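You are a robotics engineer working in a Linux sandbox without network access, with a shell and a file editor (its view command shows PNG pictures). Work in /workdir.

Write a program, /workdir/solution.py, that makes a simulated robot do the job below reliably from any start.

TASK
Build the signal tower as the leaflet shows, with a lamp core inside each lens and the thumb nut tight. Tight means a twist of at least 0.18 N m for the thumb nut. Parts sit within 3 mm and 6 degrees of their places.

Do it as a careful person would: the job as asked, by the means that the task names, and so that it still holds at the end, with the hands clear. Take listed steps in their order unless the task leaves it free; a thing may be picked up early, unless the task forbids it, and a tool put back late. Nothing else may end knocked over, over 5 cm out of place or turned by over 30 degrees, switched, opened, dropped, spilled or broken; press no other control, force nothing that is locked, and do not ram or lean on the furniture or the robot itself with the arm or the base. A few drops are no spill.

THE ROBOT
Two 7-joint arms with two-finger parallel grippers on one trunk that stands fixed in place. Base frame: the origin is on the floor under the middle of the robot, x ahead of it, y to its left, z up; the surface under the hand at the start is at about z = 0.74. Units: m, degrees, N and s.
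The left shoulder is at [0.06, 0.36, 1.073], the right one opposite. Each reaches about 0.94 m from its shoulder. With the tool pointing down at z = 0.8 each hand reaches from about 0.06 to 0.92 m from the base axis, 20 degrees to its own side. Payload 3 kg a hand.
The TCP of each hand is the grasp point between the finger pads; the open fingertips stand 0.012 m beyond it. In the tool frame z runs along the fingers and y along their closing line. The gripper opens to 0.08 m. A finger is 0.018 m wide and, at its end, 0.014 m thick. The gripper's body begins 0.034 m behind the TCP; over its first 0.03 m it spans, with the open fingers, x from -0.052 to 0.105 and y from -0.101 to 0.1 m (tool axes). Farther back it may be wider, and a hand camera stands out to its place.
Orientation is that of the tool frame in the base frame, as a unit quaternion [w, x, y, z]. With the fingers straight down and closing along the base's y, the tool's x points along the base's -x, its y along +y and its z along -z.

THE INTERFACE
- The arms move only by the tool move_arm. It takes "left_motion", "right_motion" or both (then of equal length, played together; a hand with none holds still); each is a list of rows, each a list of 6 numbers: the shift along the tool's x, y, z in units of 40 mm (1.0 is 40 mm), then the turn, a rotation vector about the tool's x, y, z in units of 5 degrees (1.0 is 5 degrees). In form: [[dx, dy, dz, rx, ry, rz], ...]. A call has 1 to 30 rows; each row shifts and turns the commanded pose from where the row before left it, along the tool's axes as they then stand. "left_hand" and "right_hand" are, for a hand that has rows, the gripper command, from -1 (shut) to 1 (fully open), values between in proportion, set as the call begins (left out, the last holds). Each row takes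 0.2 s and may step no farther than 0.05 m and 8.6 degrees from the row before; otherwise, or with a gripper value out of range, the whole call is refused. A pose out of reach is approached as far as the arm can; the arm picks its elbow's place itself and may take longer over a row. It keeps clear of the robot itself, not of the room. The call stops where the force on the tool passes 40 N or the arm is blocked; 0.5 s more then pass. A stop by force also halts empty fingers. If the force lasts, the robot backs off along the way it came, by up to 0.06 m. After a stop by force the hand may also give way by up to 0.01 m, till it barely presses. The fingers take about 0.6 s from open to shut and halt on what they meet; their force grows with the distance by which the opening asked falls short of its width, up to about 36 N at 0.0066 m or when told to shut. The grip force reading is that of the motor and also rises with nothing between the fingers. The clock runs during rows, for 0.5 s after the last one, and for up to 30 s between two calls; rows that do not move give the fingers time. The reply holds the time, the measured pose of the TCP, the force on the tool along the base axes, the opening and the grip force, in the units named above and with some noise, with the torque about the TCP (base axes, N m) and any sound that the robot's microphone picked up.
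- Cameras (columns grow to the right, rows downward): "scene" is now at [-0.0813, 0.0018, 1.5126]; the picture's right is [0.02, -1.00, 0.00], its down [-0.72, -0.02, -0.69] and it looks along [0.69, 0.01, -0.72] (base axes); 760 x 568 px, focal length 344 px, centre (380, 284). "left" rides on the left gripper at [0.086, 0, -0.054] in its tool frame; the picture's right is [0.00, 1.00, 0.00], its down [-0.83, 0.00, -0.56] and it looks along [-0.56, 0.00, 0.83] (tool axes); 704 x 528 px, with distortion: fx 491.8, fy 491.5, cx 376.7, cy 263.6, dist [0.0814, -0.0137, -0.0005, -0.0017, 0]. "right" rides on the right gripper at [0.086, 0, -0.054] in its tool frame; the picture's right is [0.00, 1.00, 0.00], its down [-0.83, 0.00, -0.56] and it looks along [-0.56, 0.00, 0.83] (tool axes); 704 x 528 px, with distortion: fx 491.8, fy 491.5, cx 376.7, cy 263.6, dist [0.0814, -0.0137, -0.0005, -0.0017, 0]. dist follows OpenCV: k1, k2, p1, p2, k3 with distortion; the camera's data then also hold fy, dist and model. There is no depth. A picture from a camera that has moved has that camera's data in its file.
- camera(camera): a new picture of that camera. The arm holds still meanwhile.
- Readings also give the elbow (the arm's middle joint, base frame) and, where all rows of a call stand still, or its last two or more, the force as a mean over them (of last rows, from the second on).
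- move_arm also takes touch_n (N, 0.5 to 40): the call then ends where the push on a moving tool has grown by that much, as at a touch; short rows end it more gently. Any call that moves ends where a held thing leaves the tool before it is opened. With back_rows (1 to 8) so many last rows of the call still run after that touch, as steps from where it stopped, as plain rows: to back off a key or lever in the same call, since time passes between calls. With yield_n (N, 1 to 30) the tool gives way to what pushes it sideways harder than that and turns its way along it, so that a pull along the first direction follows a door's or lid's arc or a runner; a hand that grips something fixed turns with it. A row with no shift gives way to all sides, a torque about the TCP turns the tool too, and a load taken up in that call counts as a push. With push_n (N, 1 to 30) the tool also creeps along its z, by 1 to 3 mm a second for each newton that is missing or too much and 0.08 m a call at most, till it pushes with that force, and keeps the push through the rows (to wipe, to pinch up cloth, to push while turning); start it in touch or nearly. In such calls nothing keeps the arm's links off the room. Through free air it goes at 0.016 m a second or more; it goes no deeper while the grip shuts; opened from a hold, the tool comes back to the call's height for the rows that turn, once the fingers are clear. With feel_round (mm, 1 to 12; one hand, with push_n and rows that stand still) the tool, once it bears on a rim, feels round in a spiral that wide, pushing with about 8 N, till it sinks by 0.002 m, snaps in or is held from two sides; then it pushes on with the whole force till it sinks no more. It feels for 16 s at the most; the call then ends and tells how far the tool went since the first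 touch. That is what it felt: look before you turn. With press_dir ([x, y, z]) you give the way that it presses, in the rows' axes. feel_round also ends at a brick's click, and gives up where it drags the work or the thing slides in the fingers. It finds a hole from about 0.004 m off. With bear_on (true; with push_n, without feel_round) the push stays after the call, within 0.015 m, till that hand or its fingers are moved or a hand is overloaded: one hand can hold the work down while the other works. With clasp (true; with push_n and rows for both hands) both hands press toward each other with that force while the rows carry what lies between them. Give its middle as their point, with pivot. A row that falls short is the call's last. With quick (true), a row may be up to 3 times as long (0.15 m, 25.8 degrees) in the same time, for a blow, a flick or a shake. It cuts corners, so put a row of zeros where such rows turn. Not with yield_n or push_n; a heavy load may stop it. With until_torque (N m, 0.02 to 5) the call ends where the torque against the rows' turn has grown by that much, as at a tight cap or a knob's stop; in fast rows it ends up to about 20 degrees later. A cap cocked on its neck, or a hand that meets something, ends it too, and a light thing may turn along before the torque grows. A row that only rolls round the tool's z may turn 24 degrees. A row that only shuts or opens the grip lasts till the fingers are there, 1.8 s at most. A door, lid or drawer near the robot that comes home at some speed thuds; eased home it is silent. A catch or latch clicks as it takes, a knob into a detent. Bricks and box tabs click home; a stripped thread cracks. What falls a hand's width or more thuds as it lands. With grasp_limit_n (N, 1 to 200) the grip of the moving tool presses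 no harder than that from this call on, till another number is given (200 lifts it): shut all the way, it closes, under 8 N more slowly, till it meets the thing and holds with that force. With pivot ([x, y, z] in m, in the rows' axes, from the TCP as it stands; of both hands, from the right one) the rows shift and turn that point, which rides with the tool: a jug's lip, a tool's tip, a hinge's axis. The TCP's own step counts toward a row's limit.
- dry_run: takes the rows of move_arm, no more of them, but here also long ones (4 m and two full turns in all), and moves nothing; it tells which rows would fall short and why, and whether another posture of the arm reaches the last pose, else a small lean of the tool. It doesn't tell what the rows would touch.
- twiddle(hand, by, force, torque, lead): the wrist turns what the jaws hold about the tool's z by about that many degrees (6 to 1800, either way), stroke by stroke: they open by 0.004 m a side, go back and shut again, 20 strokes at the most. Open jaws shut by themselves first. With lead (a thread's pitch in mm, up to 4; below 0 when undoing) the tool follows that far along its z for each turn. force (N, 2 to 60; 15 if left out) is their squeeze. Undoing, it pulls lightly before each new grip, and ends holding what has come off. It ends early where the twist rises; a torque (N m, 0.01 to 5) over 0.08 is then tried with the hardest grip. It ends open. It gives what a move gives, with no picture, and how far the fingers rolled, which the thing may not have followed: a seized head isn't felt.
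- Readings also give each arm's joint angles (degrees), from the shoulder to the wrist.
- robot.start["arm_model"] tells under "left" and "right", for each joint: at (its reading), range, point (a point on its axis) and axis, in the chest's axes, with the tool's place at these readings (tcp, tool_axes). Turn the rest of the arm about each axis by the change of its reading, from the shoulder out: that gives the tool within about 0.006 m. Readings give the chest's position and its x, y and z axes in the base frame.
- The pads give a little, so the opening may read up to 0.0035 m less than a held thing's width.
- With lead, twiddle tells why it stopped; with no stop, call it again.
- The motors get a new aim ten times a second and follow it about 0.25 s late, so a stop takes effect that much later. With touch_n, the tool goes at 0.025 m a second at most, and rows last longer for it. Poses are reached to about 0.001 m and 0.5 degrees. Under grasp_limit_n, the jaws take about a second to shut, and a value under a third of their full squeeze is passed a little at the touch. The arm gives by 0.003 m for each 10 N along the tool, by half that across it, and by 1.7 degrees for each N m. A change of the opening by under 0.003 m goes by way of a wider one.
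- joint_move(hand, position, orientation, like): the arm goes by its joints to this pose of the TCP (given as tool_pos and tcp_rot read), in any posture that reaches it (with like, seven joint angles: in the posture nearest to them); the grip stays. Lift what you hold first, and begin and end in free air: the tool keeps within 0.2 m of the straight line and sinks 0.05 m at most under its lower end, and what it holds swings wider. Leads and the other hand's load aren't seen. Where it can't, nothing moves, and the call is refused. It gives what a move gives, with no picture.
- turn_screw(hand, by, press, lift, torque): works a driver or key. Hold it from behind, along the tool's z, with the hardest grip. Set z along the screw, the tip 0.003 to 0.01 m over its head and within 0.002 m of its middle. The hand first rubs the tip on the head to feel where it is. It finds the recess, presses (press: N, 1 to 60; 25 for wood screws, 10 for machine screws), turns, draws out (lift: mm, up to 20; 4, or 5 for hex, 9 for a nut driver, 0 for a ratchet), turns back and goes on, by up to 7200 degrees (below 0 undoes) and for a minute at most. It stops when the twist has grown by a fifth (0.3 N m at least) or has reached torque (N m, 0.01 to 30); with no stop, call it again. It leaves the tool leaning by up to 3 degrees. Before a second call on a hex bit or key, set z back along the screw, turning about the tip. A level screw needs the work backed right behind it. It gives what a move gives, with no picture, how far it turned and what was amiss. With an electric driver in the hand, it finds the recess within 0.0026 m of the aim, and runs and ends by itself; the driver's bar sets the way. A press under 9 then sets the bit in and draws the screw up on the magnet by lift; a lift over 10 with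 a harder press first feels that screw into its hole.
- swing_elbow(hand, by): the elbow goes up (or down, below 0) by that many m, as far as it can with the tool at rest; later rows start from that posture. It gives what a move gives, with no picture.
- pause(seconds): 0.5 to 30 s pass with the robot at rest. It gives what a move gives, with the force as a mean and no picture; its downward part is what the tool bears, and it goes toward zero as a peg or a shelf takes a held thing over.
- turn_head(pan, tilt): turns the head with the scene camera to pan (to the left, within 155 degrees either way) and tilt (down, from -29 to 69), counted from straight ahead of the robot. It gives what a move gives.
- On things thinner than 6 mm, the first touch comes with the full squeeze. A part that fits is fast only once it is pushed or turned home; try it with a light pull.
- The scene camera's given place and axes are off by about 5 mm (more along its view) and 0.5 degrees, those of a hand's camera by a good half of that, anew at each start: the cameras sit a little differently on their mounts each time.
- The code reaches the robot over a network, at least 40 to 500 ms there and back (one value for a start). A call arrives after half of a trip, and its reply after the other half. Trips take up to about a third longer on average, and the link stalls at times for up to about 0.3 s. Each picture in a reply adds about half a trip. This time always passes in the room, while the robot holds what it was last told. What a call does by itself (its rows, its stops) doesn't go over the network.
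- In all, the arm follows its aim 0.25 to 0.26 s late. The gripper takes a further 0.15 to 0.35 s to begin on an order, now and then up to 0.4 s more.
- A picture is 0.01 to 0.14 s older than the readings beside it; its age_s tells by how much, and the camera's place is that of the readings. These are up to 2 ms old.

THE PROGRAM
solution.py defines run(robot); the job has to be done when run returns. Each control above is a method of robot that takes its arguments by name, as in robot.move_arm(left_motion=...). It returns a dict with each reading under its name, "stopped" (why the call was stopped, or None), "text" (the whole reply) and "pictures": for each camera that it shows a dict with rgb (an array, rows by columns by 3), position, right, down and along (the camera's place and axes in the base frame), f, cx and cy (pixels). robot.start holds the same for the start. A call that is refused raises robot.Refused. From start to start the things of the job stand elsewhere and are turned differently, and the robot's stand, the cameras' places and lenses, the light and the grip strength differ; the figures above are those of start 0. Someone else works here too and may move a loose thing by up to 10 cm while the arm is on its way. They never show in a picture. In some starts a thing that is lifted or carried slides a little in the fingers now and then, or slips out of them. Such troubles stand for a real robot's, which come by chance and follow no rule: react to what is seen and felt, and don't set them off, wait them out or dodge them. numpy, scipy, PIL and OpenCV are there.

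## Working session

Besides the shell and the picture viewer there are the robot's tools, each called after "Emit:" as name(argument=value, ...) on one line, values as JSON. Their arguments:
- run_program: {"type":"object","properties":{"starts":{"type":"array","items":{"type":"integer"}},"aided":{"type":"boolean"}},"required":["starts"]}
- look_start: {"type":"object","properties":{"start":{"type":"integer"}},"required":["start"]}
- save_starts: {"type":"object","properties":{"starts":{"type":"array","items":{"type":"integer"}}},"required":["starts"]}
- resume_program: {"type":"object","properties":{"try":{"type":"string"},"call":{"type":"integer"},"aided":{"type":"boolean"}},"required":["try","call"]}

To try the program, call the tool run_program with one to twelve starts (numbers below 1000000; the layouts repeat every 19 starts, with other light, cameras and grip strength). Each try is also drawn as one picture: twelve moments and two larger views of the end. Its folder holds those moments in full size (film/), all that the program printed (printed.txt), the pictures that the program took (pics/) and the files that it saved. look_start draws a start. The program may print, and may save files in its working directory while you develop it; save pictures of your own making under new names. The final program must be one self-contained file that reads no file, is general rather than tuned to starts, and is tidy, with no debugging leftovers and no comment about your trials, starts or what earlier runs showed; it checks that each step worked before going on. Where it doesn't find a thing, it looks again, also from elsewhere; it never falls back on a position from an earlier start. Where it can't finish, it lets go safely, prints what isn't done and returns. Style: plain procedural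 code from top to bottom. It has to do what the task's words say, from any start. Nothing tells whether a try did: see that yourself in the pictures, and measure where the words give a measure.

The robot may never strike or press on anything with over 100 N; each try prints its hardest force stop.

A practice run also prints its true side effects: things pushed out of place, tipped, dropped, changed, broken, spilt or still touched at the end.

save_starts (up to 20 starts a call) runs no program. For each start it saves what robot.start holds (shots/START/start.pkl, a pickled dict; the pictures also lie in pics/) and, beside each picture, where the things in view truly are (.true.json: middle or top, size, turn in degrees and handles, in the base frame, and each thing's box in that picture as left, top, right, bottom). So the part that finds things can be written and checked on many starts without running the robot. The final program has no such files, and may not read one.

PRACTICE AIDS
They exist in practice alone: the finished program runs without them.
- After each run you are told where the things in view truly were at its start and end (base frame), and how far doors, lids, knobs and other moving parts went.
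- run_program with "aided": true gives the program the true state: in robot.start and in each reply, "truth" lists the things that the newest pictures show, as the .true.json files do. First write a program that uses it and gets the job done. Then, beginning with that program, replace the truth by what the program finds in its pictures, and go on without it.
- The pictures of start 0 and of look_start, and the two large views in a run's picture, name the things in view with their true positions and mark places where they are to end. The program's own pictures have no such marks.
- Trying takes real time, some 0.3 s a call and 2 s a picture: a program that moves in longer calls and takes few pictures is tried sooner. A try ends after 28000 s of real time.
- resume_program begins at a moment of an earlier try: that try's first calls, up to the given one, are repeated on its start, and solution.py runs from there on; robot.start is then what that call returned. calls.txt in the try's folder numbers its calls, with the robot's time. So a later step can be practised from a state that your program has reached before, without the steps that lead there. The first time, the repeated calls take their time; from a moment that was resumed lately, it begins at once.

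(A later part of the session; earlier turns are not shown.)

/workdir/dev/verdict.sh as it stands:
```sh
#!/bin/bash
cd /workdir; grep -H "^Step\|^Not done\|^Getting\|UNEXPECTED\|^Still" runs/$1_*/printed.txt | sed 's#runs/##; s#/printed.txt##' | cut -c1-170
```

Emit:
run_program(starts=[3001,3002,3003,3004,3005,3006,3007,3008,3009,3010,3011,3012])

```text
start 3001: the program ran to its end; ended at 655 s after 282 calls; force stops 0; side effects: none; picture: runs/028_start3001/film.png
truly, at the start (base frame, m): lamp core middle [0.744, 0.466, 0.752], turned -2.0 degrees; green lens middle [0.716, 0.04, 0.755], turned 133.0 degrees; divider disc middle [0.535, -0.065, 0.747], turned -82.0 degrees; lamp core middle [0.681, 0.321, 0.752], turned -170.0 degrees; orange lens middle [0.676, 0.225, 0.755], turned -167.0 degrees; divider disc middle [0.801, 0.329, 0.747], turned 124.0 degrees; lamp core middle [0.503, 0.115, 0.752], turned 153.0 degrees; red lens middle [0.512, 0.053, 0.755], turned -180.0 degrees; buzzer middle [0.654, -0.077, 0.752], turned 134.0 degrees; top cover middle [0.571, 0.245, 0.747], turned 98.0 degrees; thumb nut middle [0.729, -0.173, 0.748], turned 148.0 degrees; leaflet middle [0.849, 0.022, 0.883], turned -89.0 degrees
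truly, at the end (base frame, m): green lens middle [0.648, 0.125, 0.79], turned -117.0 degrees; divider disc middle [0.648, 0.126, 0.846], turned -59.0 degrees; orange lens middle [0.648, 0.126, 0.828], turned 140.0 degrees; divider disc middle [0.648, 0.126, 0.809], turned 103.0 degrees; red lens middle [0.648, 0.125, 0.865], turned 22.0 degrees; buzzer middle [0.648, 0.125, 0.89], turned 135.0 degrees; top cover middle [0.648, 0.125, 0.909], turned 57.0 degrees; thumb nut middle [0.648, 0.125, 0.924], turned 82.0 degrees; grey t-shirt middle [0.515, -0.492, 0.75]; black lead middle [0.571, 0.544, 0.743]; white lead middle [0.571, 0.652, 0.743]; black plug middle [0.683, 0.517, 0.747], turned -90.0 degrees; black plug middle [0.683, 0.571, 0.747], turned -90.0 degrees; white plug middle [0.682, 0.625, 0.747], turned -90.0 degrees; white plug middle [0.682, 0.679, 0.747], turned -90.0 degrees
The signal tower is built and its nut is tight.

start 3002: the program ran to its end; ended at 882 s after 401 calls; force stops 0; side effects: none; picture: runs/028_start3002/film.png
truly, at the start (base frame, m): lamp core middle [0.744, -0.081, 0.752], turned -97.0 degrees; green lens middle [0.742, -0.179, 0.755], turned -166.0 degrees; divider disc middle [0.516, -0.022, 0.747], turned 69.0 degrees; lamp core middle [0.683, 0.151, 0.752], turned -84.0 degrees; orange lens middle [0.6, 0.247, 0.755], turned 71.0 degrees; divider disc middle [0.608, 0.356, 0.747], turned 28.0 degrees; lamp core middle [0.7, -0.115, 0.752], turned 169.0 degrees; red lens middle [0.563, 0.131, 0.755], turned -158.0 degrees; buzzer middle [0.567, -0.239, 0.752], turned -88.0 degrees; top cover middle [0.742, 0.351, 0.747], turned -153.0 degrees; thumb nut middle [0.749, 0.004, 0.748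], turned 0.0 degrees; leaflet middle [0.869, 0.075, 0.883], turned -90.0 degrees; grey t-shirt middle [0.515, -0.542, 0.75]
truly, at the end (base frame, m): green lens middle [0.648, 0.075, 0.79], turned -106.0 degrees; divider disc middle [0.648, 0.075, 0.809], turned 140.0 degrees; orange lens middle [0.648, 0.075, 0.828], turned 179.0 degrees; divider disc middle [0.648, 0.075, 0.847], turned -38.0 degrees; red lens middle [0.648, 0.075, 0.865], turned -37.0 degrees; buzzer middle [0.649, 0.076, 0.89], turned -81.0 degrees; top cover middle [0.648, 0.074, 0.909], turned -158.0 degrees; thumb nut middle [0.648, 0.075, 0.924], turned -28.0 degrees; grey t-shirt middle [0.515, -0.542, 0.75]; black lead middle [0.571, 0.494, 0.743]; white lead middle [0.571, 0.602, 0.743]; black plug middle [0.683, 0.521, 0.747], turned -90.0 degrees; black plug middle [0.683, 0.467, 0.747], turned -90.0 degrees; white plug middle [0.682, 0.575, 0.747], turned -90.0 degrees; white plug middle [0.682, 0.629, 0.747], turned -90.0 degrees; red plug middle [0.682, 0.685, 0.747], turned -90.0 degrees
Step 3, divider disc: the divider disc is no longer where it was
The signal tower is built and its nut is tight.

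start 3003: the program ran to its end; ended at 638 s after 286 calls; force stops 0; side effects: none; picture: runs/028_start3003/film.png
truly, at the start (base frame, m): lamp core middle [0.707, 0.389, 0.752], turned -54.0 degrees; green lens middle [0.832, -0.103, 0.755], turned -32.0 degrees; divider disc middle [0.625, 0.009, 0.747], turned 104.0 degrees; lamp core middle [0.807, 0.384, 0.752], turned -34.0 degrees; orange lens middle [0.616, 0.09, 0.755], turned -23.0 degrees; divider disc middle [0.638, 0.311, 0.747], turned 70.0 degrees; lamp core middle [0.718, 0.048, 0.752], turned -137.0 degrees; red lens middle [0.826, 0.021, 0.755], turned 104.0 degrees; buzzer middle [0.711, -0.05, 0.752], turned 51.0 degrees; top cover middle [0.813, 0.215, 0.747], turned 21.0 degrees; thumb nut middle [0.828, 0.279, 0.748], turned -66.0 degrees; black lead middle [0.671, 0.544, 0.743]; black plug middle [0.783, 0.517, 0.747], turned -90.0 degrees; black plug middle [0.783, 0.571, 0.747], turned -90.0 degrees; white lead middle [0.671, 0.652, 0.743]
truly, at the end (base frame, m): green lens middle [0.748, 0.125, 0.79], turned -112.0 degrees; divider disc middle [0.748, 0.125, 0.809], turned 124.0 degrees; orange lens middle [0.748, 0.125, 0.828], turned -23.0 degrees; divider disc middle [0.748, 0.125, 0.847], turned 38.0 degrees; red lens middle [0.747, 0.125, 0.865], turned 20.0 degrees; buzzer middle [0.747, 0.125, 0.89], turned 66.0 degrees; top cover middle [0.748, 0.126, 0.909], turned -64.0 degrees; thumb nut middle [0.748, 0.125, 0.924], turned 131.0 degrees; grey t-shirt middle [0.615, -0.492, 0.75]; black lead middle [0.671, 0.544, 0.743]; white lead middle [0.671, 0.652, 0.743]
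The signal tower is built and its nut is tight.

start 3004: the program ran to its end; ended at 782 s after 374 calls; force stops 0; side effects: none; picture: runs/028_start3004/film.png
truly, at the start (base frame, m): lamp core middle [0.523, 0.021, 0.752], turned 130.0 degrees; green lens middle [0.735, -0.26, 0.755], turned -19.0 degrees; divider disc middle [0.543, -0.256, 0.747], turned -81.0 degrees; lamp core middle [0.57, -0.19, 0.752], turned -31.0 degrees; orange lens middle [0.601, 0.274, 0.755], turned 5.0 degrees; divider disc middle [0.725, 0.194, 0.747], turned 40.0 degrees; lamp core middle [0.738, 0.028, 0.752], turned 44.0 degrees; red lens middle [0.724, -0.175, 0.755], turned 25.0 degrees; buzzer middle [0.664, 0.09, 0.752], turned 164.0 degrees; top cover middle [0.577, -0.091, 0.747], turned -74.0 degrees; thumb nut middle [0.588, -0.35, 0.748], turned -95.0 degrees
truly, at the end (base frame, m): green lens middle [0.647, -0.025, 0.79], turned -159.0 degrees; divider disc middle [0.648, -0.025, 0.846], turned -52.0 degrees; orange lens middle [0.648, -0.025, 0.828], turned 170.0 degrees; divider disc middle [0.648, -0.026, 0.809], turned 8.0 degrees; red lens middle [0.648, -0.025, 0.865], turned -100.0 degrees; buzzer middle [0.648, -0.026, 0.89], turned 134.0 degrees; top cover middle [0.649, -0.025, 0.909], turned -74.0 degrees; thumb nut middle [0.648, -0.025, 0.924], turned 116.0 degrees; black lead middle [0.571, 0.394, 0.743]; white lead middle [0.571, 0.502, 0.743]; grey t-shirt middle [0.515, -0.642, 0.75]; black plug middle [0.683, 0.421, 0.747], turned -90.0 degrees; white plug middle [0.683, 0.475, 0.747], turned -90.0 degrees; black plug middle [0.683, 0.367, 0.747], turned -90.0 degrees; white plug middle [0.683, 0.529,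 0.747], turned -90.0 degrees; red plug middle [0.683, 0.585, 0.747], turned -90.0 degrees
The signal tower is built and its nut is tight.

start 3005: the program ran to its end; ended at 773 s after 321 calls; force stops 0; side effects: none; picture: runs/028_start3005/film.png
truly, at the start (base frame, m): lamp core middle [0.595, 0.179, 0.752], turned -57.0 degrees; green lens middle [0.598, 0.024, 0.755], turned 51.0 degrees; divider disc middle [0.578, -0.169, 0.747], turned -134.0 degrees; lamp core middle [0.869, 0.352, 0.752], turned 123.0 degrees; orange lens middle [0.729, 0.316, 0.755], turned -94.0 degrees; divider disc middle [0.662, 0.399, 0.747], turned 19.0 degrees; lamp core middle [0.735, 0.25, 0.752], turned 166.0 degrees; red lens middle [0.772, 0.167, 0.755], turned 111.0 degrees; buzzer middle [0.693, -0.112, 0.752], turned 142.0 degrees; top cover middle [0.663, 0.224, 0.747], turned 40.0 degrees; thumb nut middle [0.587, -0.069, 0.748], turned -69.0 degrees; black lead middle [0.621, 0.494, 0.743]; black plug middle [0.733, 0.467, 0.747], turned -90.0 degrees; black plug middle [0.733, 0.521, 0.747], turned -90.0 degrees; white lead middle [0.621, 0.602, 0.743]; white plug middle [0.733, 0.575, 0.747], turned -90.0 degrees
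truly, at the end (base frame, m): green lens middle [0.698, 0.075, 0.79], turned 51.0 degrees; divider disc middle [0.698, 0.075, 0.809], turned -39.0 degrees; orange lens middle [0.698, 0.075, 0.828], turned -114.0 degrees; divider disc middle [0.698, 0.075, 0.847], turned -5.0 degrees; red lens middle [0.698, 0.075, 0.865], turned 65.0 degrees; buzzer middle [0.697, 0.075, 0.89], turned 149.0 degrees; top cover middle [0.698, 0.076, 0.909], turned 22.0 degrees; thumb nut middle [0.698, 0.075, 0.924], turned -168.0 degrees; grey t-shirt middle [0.565, -0.542, 0.75]; black lead middle [0.621, 0.494, 0.743]; white lead middle [0.621, 0.602, 0.743]; black plug middle [0.733, 0.521, 0.747], turned -90.0 degrees; black plug middle [0.733, 0.467, 0.747], turned -90.0 degrees; white plug middle [0.733, 0.575, 0.747], turned -90.0 degrees
Step 9, buzzer: the buzzer slipped out of the fingers
The signal tower is built and its nut is tight.

start 3006: the program ran to its end; ended at 835 s after 324 calls; force stops 0; side effects: none; picture: runs/028_start3006/film.png
truly, at the start (base frame, m): lamp core middle [0.601, 0.238, 0.752], turned 154.0 degrees; green lens middle [0.756, 0.009, 0.755], turned -102.0 degrees; divider disc middle [0.582, -0.184, 0.747], turned -156.0 degrees; lamp core middle [0.719, 0.371, 0.752], turned -150.0 degrees; orange lens middle [0.695, 0.277, 0.755], turned 144.0 degrees; divider disc middle [0.721, 0.437, 0.747], turned 84.0 degrees; lamp core middle [0.784, 0.076, 0.752], turned 132.0 degrees; red lens middle [0.614, 0.145, 0.755], turned 36.0 degrees; buzzer middle [0.622, -0.048, 0.752], turned 5.0 degrees; top cover middle [0.59, 0.43, 0.747], turned 112.0 degrees; thumb nut middle [0.551, 0.06, 0.748], turned 164.0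 degrees; black lead middle [0.621, 0.544, 0.743]; black plug middle [0.733, 0.517, 0.747], turned -90.0 degrees; black plug middle [0.733, 0.571, 0.747], turned -90.0 degrees
truly, at the end (base frame, m): green lens middle [0.698, 0.125, 0.79], turned -82.0 degrees; divider disc middle [0.698, 0.126, 0.846], turned -54.0 degrees; orange lens middle [0.698, 0.126, 0.828], turned 132.0 degrees; divider disc middle [0.698, 0.125, 0.809], turned 56.0 degrees; red lens middle [0.698, 0.126, 0.865], turned 30.0 degrees; buzzer middle [0.698, 0.126, 0.89], turned 8.0 degrees; top cover middle [0.699, 0.125, 0.909], turned 44.0 degrees; thumb nut middle [0.698, 0.125, 0.924], turned 31.0 degrees; grey t-shirt middle [0.565, -0.492, 0.75]; black lead middle [0.621, 0.544, 0.743]; white lead middle [0.621, 0.652, 0.743]; black plug middle [0.733, 0.517, 0.747], turned -90.0 degrees; black plug middle [0.733, 0.571, 0.747], turned -90.0 degrees; white plug middle [0.732, 0.625, 0.747], turned -90.0 degrees
Step 7, lamp core: the lamp core is no longer where it was
Step 11, thumb nut: the thumb nut slipped out of the fingers
The signal tower is built and its nut is tight.

start 3007: the program ran to its end; ended at 1077 s after 451 calls; force stops 1, the hardest at 40 N; side effects: none; picture: runs/028_start3007/film.png
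truly, at the start (base frame, m): lamp core middle [0.611, -0.039, 0.752], turned -33.0 degrees; green lens middle [0.69, -0.055, 0.755], turned -58.0 degrees; divider disc middle [0.524, -0.178, 0.747], turned 27.0 degrees; lamp core middle [0.729, 0.046, 0.752], turned -65.0 degrees; orange lens middle [0.521, 0.232, 0.755], turned -13.0 degrees; divider disc middle [0.522, 0.065, 0.747], turned 61.0 degrees; lamp core middle [0.709, 0.184, 0.752], turned -116.0 degrees; red lens middle [0.612, -0.262, 0.755], turned -39.0 degrees; buzzer middle [0.638, -0.146, 0.752], turned -88.0 degrees; top cover middle [0.874, 0.285, 0.747], turned -106.0 degrees; thumb nut middle [0.68, 0.117, 0.748], turned 69.0 degrees; leaflet middle [0.869, 0.025, 0.883], turned -90.0 degrees
truly, at the end (base frame, m): green lens middle [0.648, 0.025, 0.79], turned -39.0 degrees; divider disc middle [0.649, 0.025, 0.846], turned 49.0 degrees; orange lens middle [0.649, 0.024, 0.828], turned 133.0 degrees; divider disc middle [0.648, 0.025, 0.809], turned 41.0 degrees; red lens middle [0.648, 0.025, 0.865], turned 128.0 degrees; buzzer middle [0.648, 0.026, 0.89], turned -84.0 degrees; top cover middle [0.647, 0.026, 0.909], turned 118.0 degrees; thumb nut middle [0.648, 0.025, 0.924], turned -27.0 degrees; black lead middle [0.571, 0.444, 0.743]; grey t-shirt middle [0.515, -0.592, 0.75]; white lead middle [0.571, 0.552, 0.743]; black plug middle [0.683, 0.471, 0.747], turned -90.0 degrees; white plug middle [0.683, 0.525, 0.747], turned -90.0 degrees; black plug middle [0.683, 0.417, 0.747], turned -90.0 degrees; white plug middle [0.682, 0.579, 0.747], turned -90.0 degrees; red plug middle [0.683, 0.635, 0.747], turned -90.0 degrees
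The signal tower is built and its nut is tight.

start 3008: the program ran to its end; ended at 786 s after 331 calls; force stops 0; side effects: none; picture: runs/028_start3008/film.png
truly, at the start (base frame, m): lamp core middle [0.684, 0.333, 0.752], turned -169.0 degrees; green lens middle [0.669, -0.126, 0.755], turned -142.0 degrees; divider disc middle [0.555, 0.015, 0.747], turned -80.0 degrees; lamp core middle [0.846, 0.385, 0.752], turned 87.0 degrees; orange lens middle [0.687, 0.448, 0.755], turned -112.0 degrees; divider disc middle [0.508, 0.107, 0.747], turned 169.0 degrees; lamp core middle [0.623, 0.042, 0.752], turned 98.0 degrees; red lens middle [0.658, 0.267, 0.755], turned 103.0 degrees; buzzer middle [0.507, -0.068, 0.752], turned 29.0 degrees; top cover middle [0.565, 0.274, 0.747], turned 85.0 degrees; thumb nut middle [0.761, -0.117, 0.748], turned -22.0 degrees
truly, at the end (base frame, m): green lens middle [0.648, 0.125, 0.79], turned -2.0 degrees; divider disc middle [0.648, 0.126, 0.846], turned -73.0 degrees; orange lens middle [0.648, 0.126, 0.828], turned 57.0 degrees; divider disc middle [0.648, 0.126, 0.809], turned -179.0 degrees; red lens middle [0.648, 0.125, 0.865], turned 95.0 degrees; buzzer middle [0.649, 0.125, 0.89], turned 38.0 degrees; top cover middle [0.648, 0.124, 0.909], turned 25.0 degrees; thumb nut middle [0.648, 0.125, 0.924], turned -143.0 degrees; grey t-shirt middle [0.515, -0.492, 0.75]; black lead middle [0.571, 0.544, 0.743]; white lead middle [0.571, 0.652, 0.743]; black plug middle [0.683, 0.517, 0.747], turned -90.0 degrees; black plug middle [0.683, 0.571, 0.747], turned -90.0 degrees; white plug middle [0.682, 0.625, 0.747], turned -90.0 degrees; white plug middle [0.682, 0.679, 0.747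], turned -90.0 degrees
The signal tower is built and its nut is tight.

start 3009: the program ran to its end; ended at 1111 s after 477 calls; force stops 0; side effects: none; picture: runs/028_start3009/film.png
truly, at the start (base frame, m): lamp core middle [0.727, 0.027, 0.752], turned 32.0 degrees; green lens middle [0.497, -0.11, 0.755], turned 109.0 degrees; divider disc middle [0.607, -0.166, 0.747], turned 119.0 degrees; lamp core middle [0.499, 0.339, 0.752], turned -130.0 degrees; orange lens middle [0.501, 0.091, 0.755], turned 109.0 degrees; divider disc middle [0.607, 0.298, 0.747], turned 119.0 degrees; lamp core middle [0.684, 0.208, 0.752], turned -18.0 degrees; red lens middle [0.614, -0.283, 0.755], turned 8.0 degrees; buzzer middle [0.614, -0.049, 0.752], turned 31.0 degrees; top cover middle [0.606, 0.164, 0.747], turned -168.0 degrees; thumb nut middle [0.707, -0.177, 0.748], turned 99.0 degrees; leaflet middle [0.849, 0.133, 0.883], turned -93.0 degrees; black plug middle [0.683, 0.467, 0.747], turned -90.0 degrees; black lead middle [0.571, 0.494, 0.743]
truly, at the end (base frame, m): green lens middle [0.648, 0.075, 0.79], turned -41.0 degrees; divider disc middle [0.648, 0.075, 0.809], turned 117.0 degrees; orange lens middle [0.648, 0.075, 0.828], turned 109.0 degrees; divider disc middle [0.647, 0.075, 0.847], turned 65.0 degrees; red lens middle [0.648, 0.075, 0.865], turned 136.0 degrees; buzzer middle [0.647, 0.075, 0.89], turned 7.0 degrees; top cover middle [0.648, 0.076, 0.909], turned 178.0 degrees; thumb nut middle [0.648, 0.075, 0.924], turned 7.0 degrees; grey t-shirt middle [0.515, -0.542, 0.75]; black lead middle [0.571, 0.494, 0.743]; white lead middle [0.571, 0.602, 0.743]; black plug middle [0.683, 0.521, 0.747],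 turned -90.0 degrees; black plug middle [0.683, 0.467, 0.747], turned -90.0 degrees; white plug middle [0.682, 0.575, 0.747], turned -90.0 degrees; white plug middle [0.682, 0.629, 0.747], turned -90.0 degrees; red plug middle [0.682, 0.685, 0.747], turned -90.0 degrees
Step 3, divider disc: the divider disc slipped out of the fingers
Step 9, buzzer: the buzzer slipped out of the fingers
Step 10, top cover: the top cover slipped out of the fingers
The signal tower is built and its nut is tight.

start 3010: the program ran to its end; ended at 622 s after 274 calls; force stops 0; side effects: none; picture: runs/028_start3010/film.png
truly, at the start (base frame, m): lamp core middle [0.493, 0.081, 0.752], turned 43.0 degrees; green lens middle [0.568, 0.144, 0.755], turned -165.0 degrees; divider disc middle [0.64, -0.098, 0.747], turned -109.0 degrees; lamp core middle [0.672, 0.315, 0.752], turned 142.0 degrees; orange lens middle [0.766, 0.494, 0.755], turned -52.0 degrees; divider disc middle [0.58, 0.362, 0.747], turned -64.0 degrees; lamp core middle [0.719, 0.245, 0.752], turned 160.0 degrees; red lens middle [0.648, 0.045, 0.755], turned 57.0 degrees; buzzer middle [0.557, -0.073, 0.752], turned -145.0 degrees; top cover middle [0.596, 0.257, 0.747], turned 44.0 degrees; thumb nut middle [0.678, -0.025, 0.748], turned -34.0 degrees; black lead middle [0.571, 0.594, 0.743]; black plug middle [0.683, 0.567, 0.747], turned -90.0 degrees; black plug middle [0.683, 0.621, 0.747], turned -90.0 degrees; white plug middle [0.683, 0.675, 0.747], turned -90.0 degrees; white lead middle [0.571, 0.702, 0.743]
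truly, at the end (base frame, m): green lens middle [0.648, 0.175, 0.79], turned -46.0 degrees; divider disc middle [0.648, 0.175, 0.809], turned -106.0 degrees; orange lens middle [0.648, 0.175, 0.828], turned 156.0 degrees; divider disc middle [0.648, 0.174, 0.847], turned -106.0 degrees; red lens middle [0.647, 0.175, 0.865], turned 93.0 degrees; buzzer middle [0.647, 0.175, 0.89], turned -120.0 degrees; top cover middle [0.648, 0.175, 0.909], turned 28.0 degrees; thumb nut middle [0.648, 0.175, 0.924], turned -148.0 degrees; grey t-shirt middle [0.515, -0.442, 0.75]; black lead middle [0.571, 0.594, 0.743]; white lead middle [0.571, 0.702, 0.743]; black plug middle [0.683, 0.567, 0.747], turned -90.0 degrees; black plug middle [0.683, 0.621, 0.747], turned -90.0 degrees; white plug middle [0.683, 0.675, 0.747], turned -90.0 degrees; white plug middle [0.683, 0.729, 0.747], turned -90.0 degrees
The signal tower is built and its nut is tight.

start 3011: the program ran to its end; ended at 928 s after 404 calls; force stops 0; side effects: none; picture: runs/028_start3011/film.png
truly, at the start (base frame, m): lamp core middle [0.611, 0.419, 0.752], turned -171.0 degrees; green lens middle [0.678, -0.095, 0.755], turned 63.0 degrees; divider disc middle [0.708, 0.019, 0.747], turned -20.0 degrees; lamp core middle [0.574, -0.038, 0.752], turned 35.0 degrees; orange lens middle [0.605, 0.268, 0.755], turned 133.0 degrees; divider disc middle [0.555, 0.355, 0.747], turned 57.0 degrees; lamp core middle [0.764, 0.357, 0.752], turned 86.0 degrees; red lens middle [0.799, 0.059, 0.755], turned 8.0 degrees; buzzer middle [0.781, 0.201, 0.752], turned 45.0 degrees; top cover middle [0.633, 0.152, 0.747], turned 51.0 degrees; thumb nut middle [0.555, 0.126, 0.748],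 turned -153.0 degrees; black lead middle [0.621, 0.544, 0.743]
truly, at the end (base frame, m): green lens middle [0.698, 0.126, 0.79], turned 65.0 degrees; divider disc middle [0.698, 0.125, 0.846], turned 82.0 degrees; orange lens middle [0.699, 0.125, 0.828], turned 116.0 degrees; divider disc middle [0.699, 0.125, 0.809], turned 66.0 degrees; red lens middle [0.698, 0.125, 0.865], turned -54.0 degrees; buzzer middle [0.699, 0.124, 0.89], turned -43.0 degrees; top cover middle [0.698, 0.124, 0.909], turned -156.0 degrees; thumb nut middle [0.698, 0.125, 0.924], turned 31.0 degrees; grey t-shirt middle [0.565, -0.492, 0.75]; black lead middle [0.621, 0.544, 0.743]; white lead middle [0.621, 0.652, 0.743]; black plug middle [0.733, 0.517, 0.747], turned -90.0 degrees; black plug middle [0.733, 0.571, 0.747], turned -90.0 degrees; white plug middle [0.733, 0.625, 0.747], turned -90.0 degrees
Step 3, divider disc: the divider disc is no longer where it was
Step 7, lamp core: the lamp core would not go over the rod
The signal tower is built and its nut is tight.

start 3012: the program ran to its end; ended at 652 s after 305 calls; force stops 0; side effects: none; picture: runs/028_start3012/film.png
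truly, at the start (base frame, m): lamp core middle [0.54, -0.12, 0.752], turned 76.0 degrees; green lens middle [0.632, -0.146, 0.755], turned 178.0 degrees; divider disc middle [0.733, -0.213, 0.747], turned -154.0 degrees; lamp core middle [0.562, 0.302, 0.752], turned -134.0 degrees; orange lens middle [0.553, 0.19, 0.755], turned 45.0 degrees; divider disc middle [0.689, 0.069, 0.747], turned 100.0 degrees; lamp core middle [0.543, -0.203, 0.752], turned 41.0 degrees; red lens middle [0.541, -0.006, 0.755], turned -94.0 degrees; buzzer middle [0.588, 0.08, 0.752], turned -14.0 degrees; top cover middle [0.669, 0.194, 0.747], turned -34.0 degrees; thumb nut middle [0.73, -0.005, 0.748], turned 121.0 degrees; black lead middle [0.571, 0.394, 0.743]; black plug middle [0.683, 0.367, 0.747], turned -90.0 degrees
truly, at the end (base frame, m): green lens middle [0.648, -0.025, 0.79], turned -132.0 degrees; divider disc middle [0.648, -0.025, 0.809], turned -122.0 degrees; orange lens middle [0.648, -0.025, 0.828], turned 6.0 degrees; divider disc middle [0.648, -0.025, 0.847], turned 163.0 degrees; red lens middle [0.648, -0.025, 0.865], turned -128.0 degrees; buzzer middle [0.648, -0.026, 0.89], turned -29.0 degrees; top cover middle [0.648, -0.024, 0.909], turned -59.0 degrees; thumb nut middle [0.648, -0.025, 0.924], turned 146.0 degrees; black lead middle [0.571, 0.394, 0.743]; white lead middle [0.571, 0.502, 0.743]; grey t-shirt middle [0.515, -0.642, 0.75]; black plug middle [0.683, 0.421, 0.747], turned -90.0 degrees; white plug middle [0.683, 0.475, 0.747], turned -90.0 degrees; black plug middle [0.683, 0.367, 0.747], turned -90.0 degrees; white plug middle [0.683, 0.529, 0.747], turned -90.0 degrees; red plug middle [0.683, 0.585, 0.747], turned -90.0 degrees
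The signal tower is built and its nut is tight.
```

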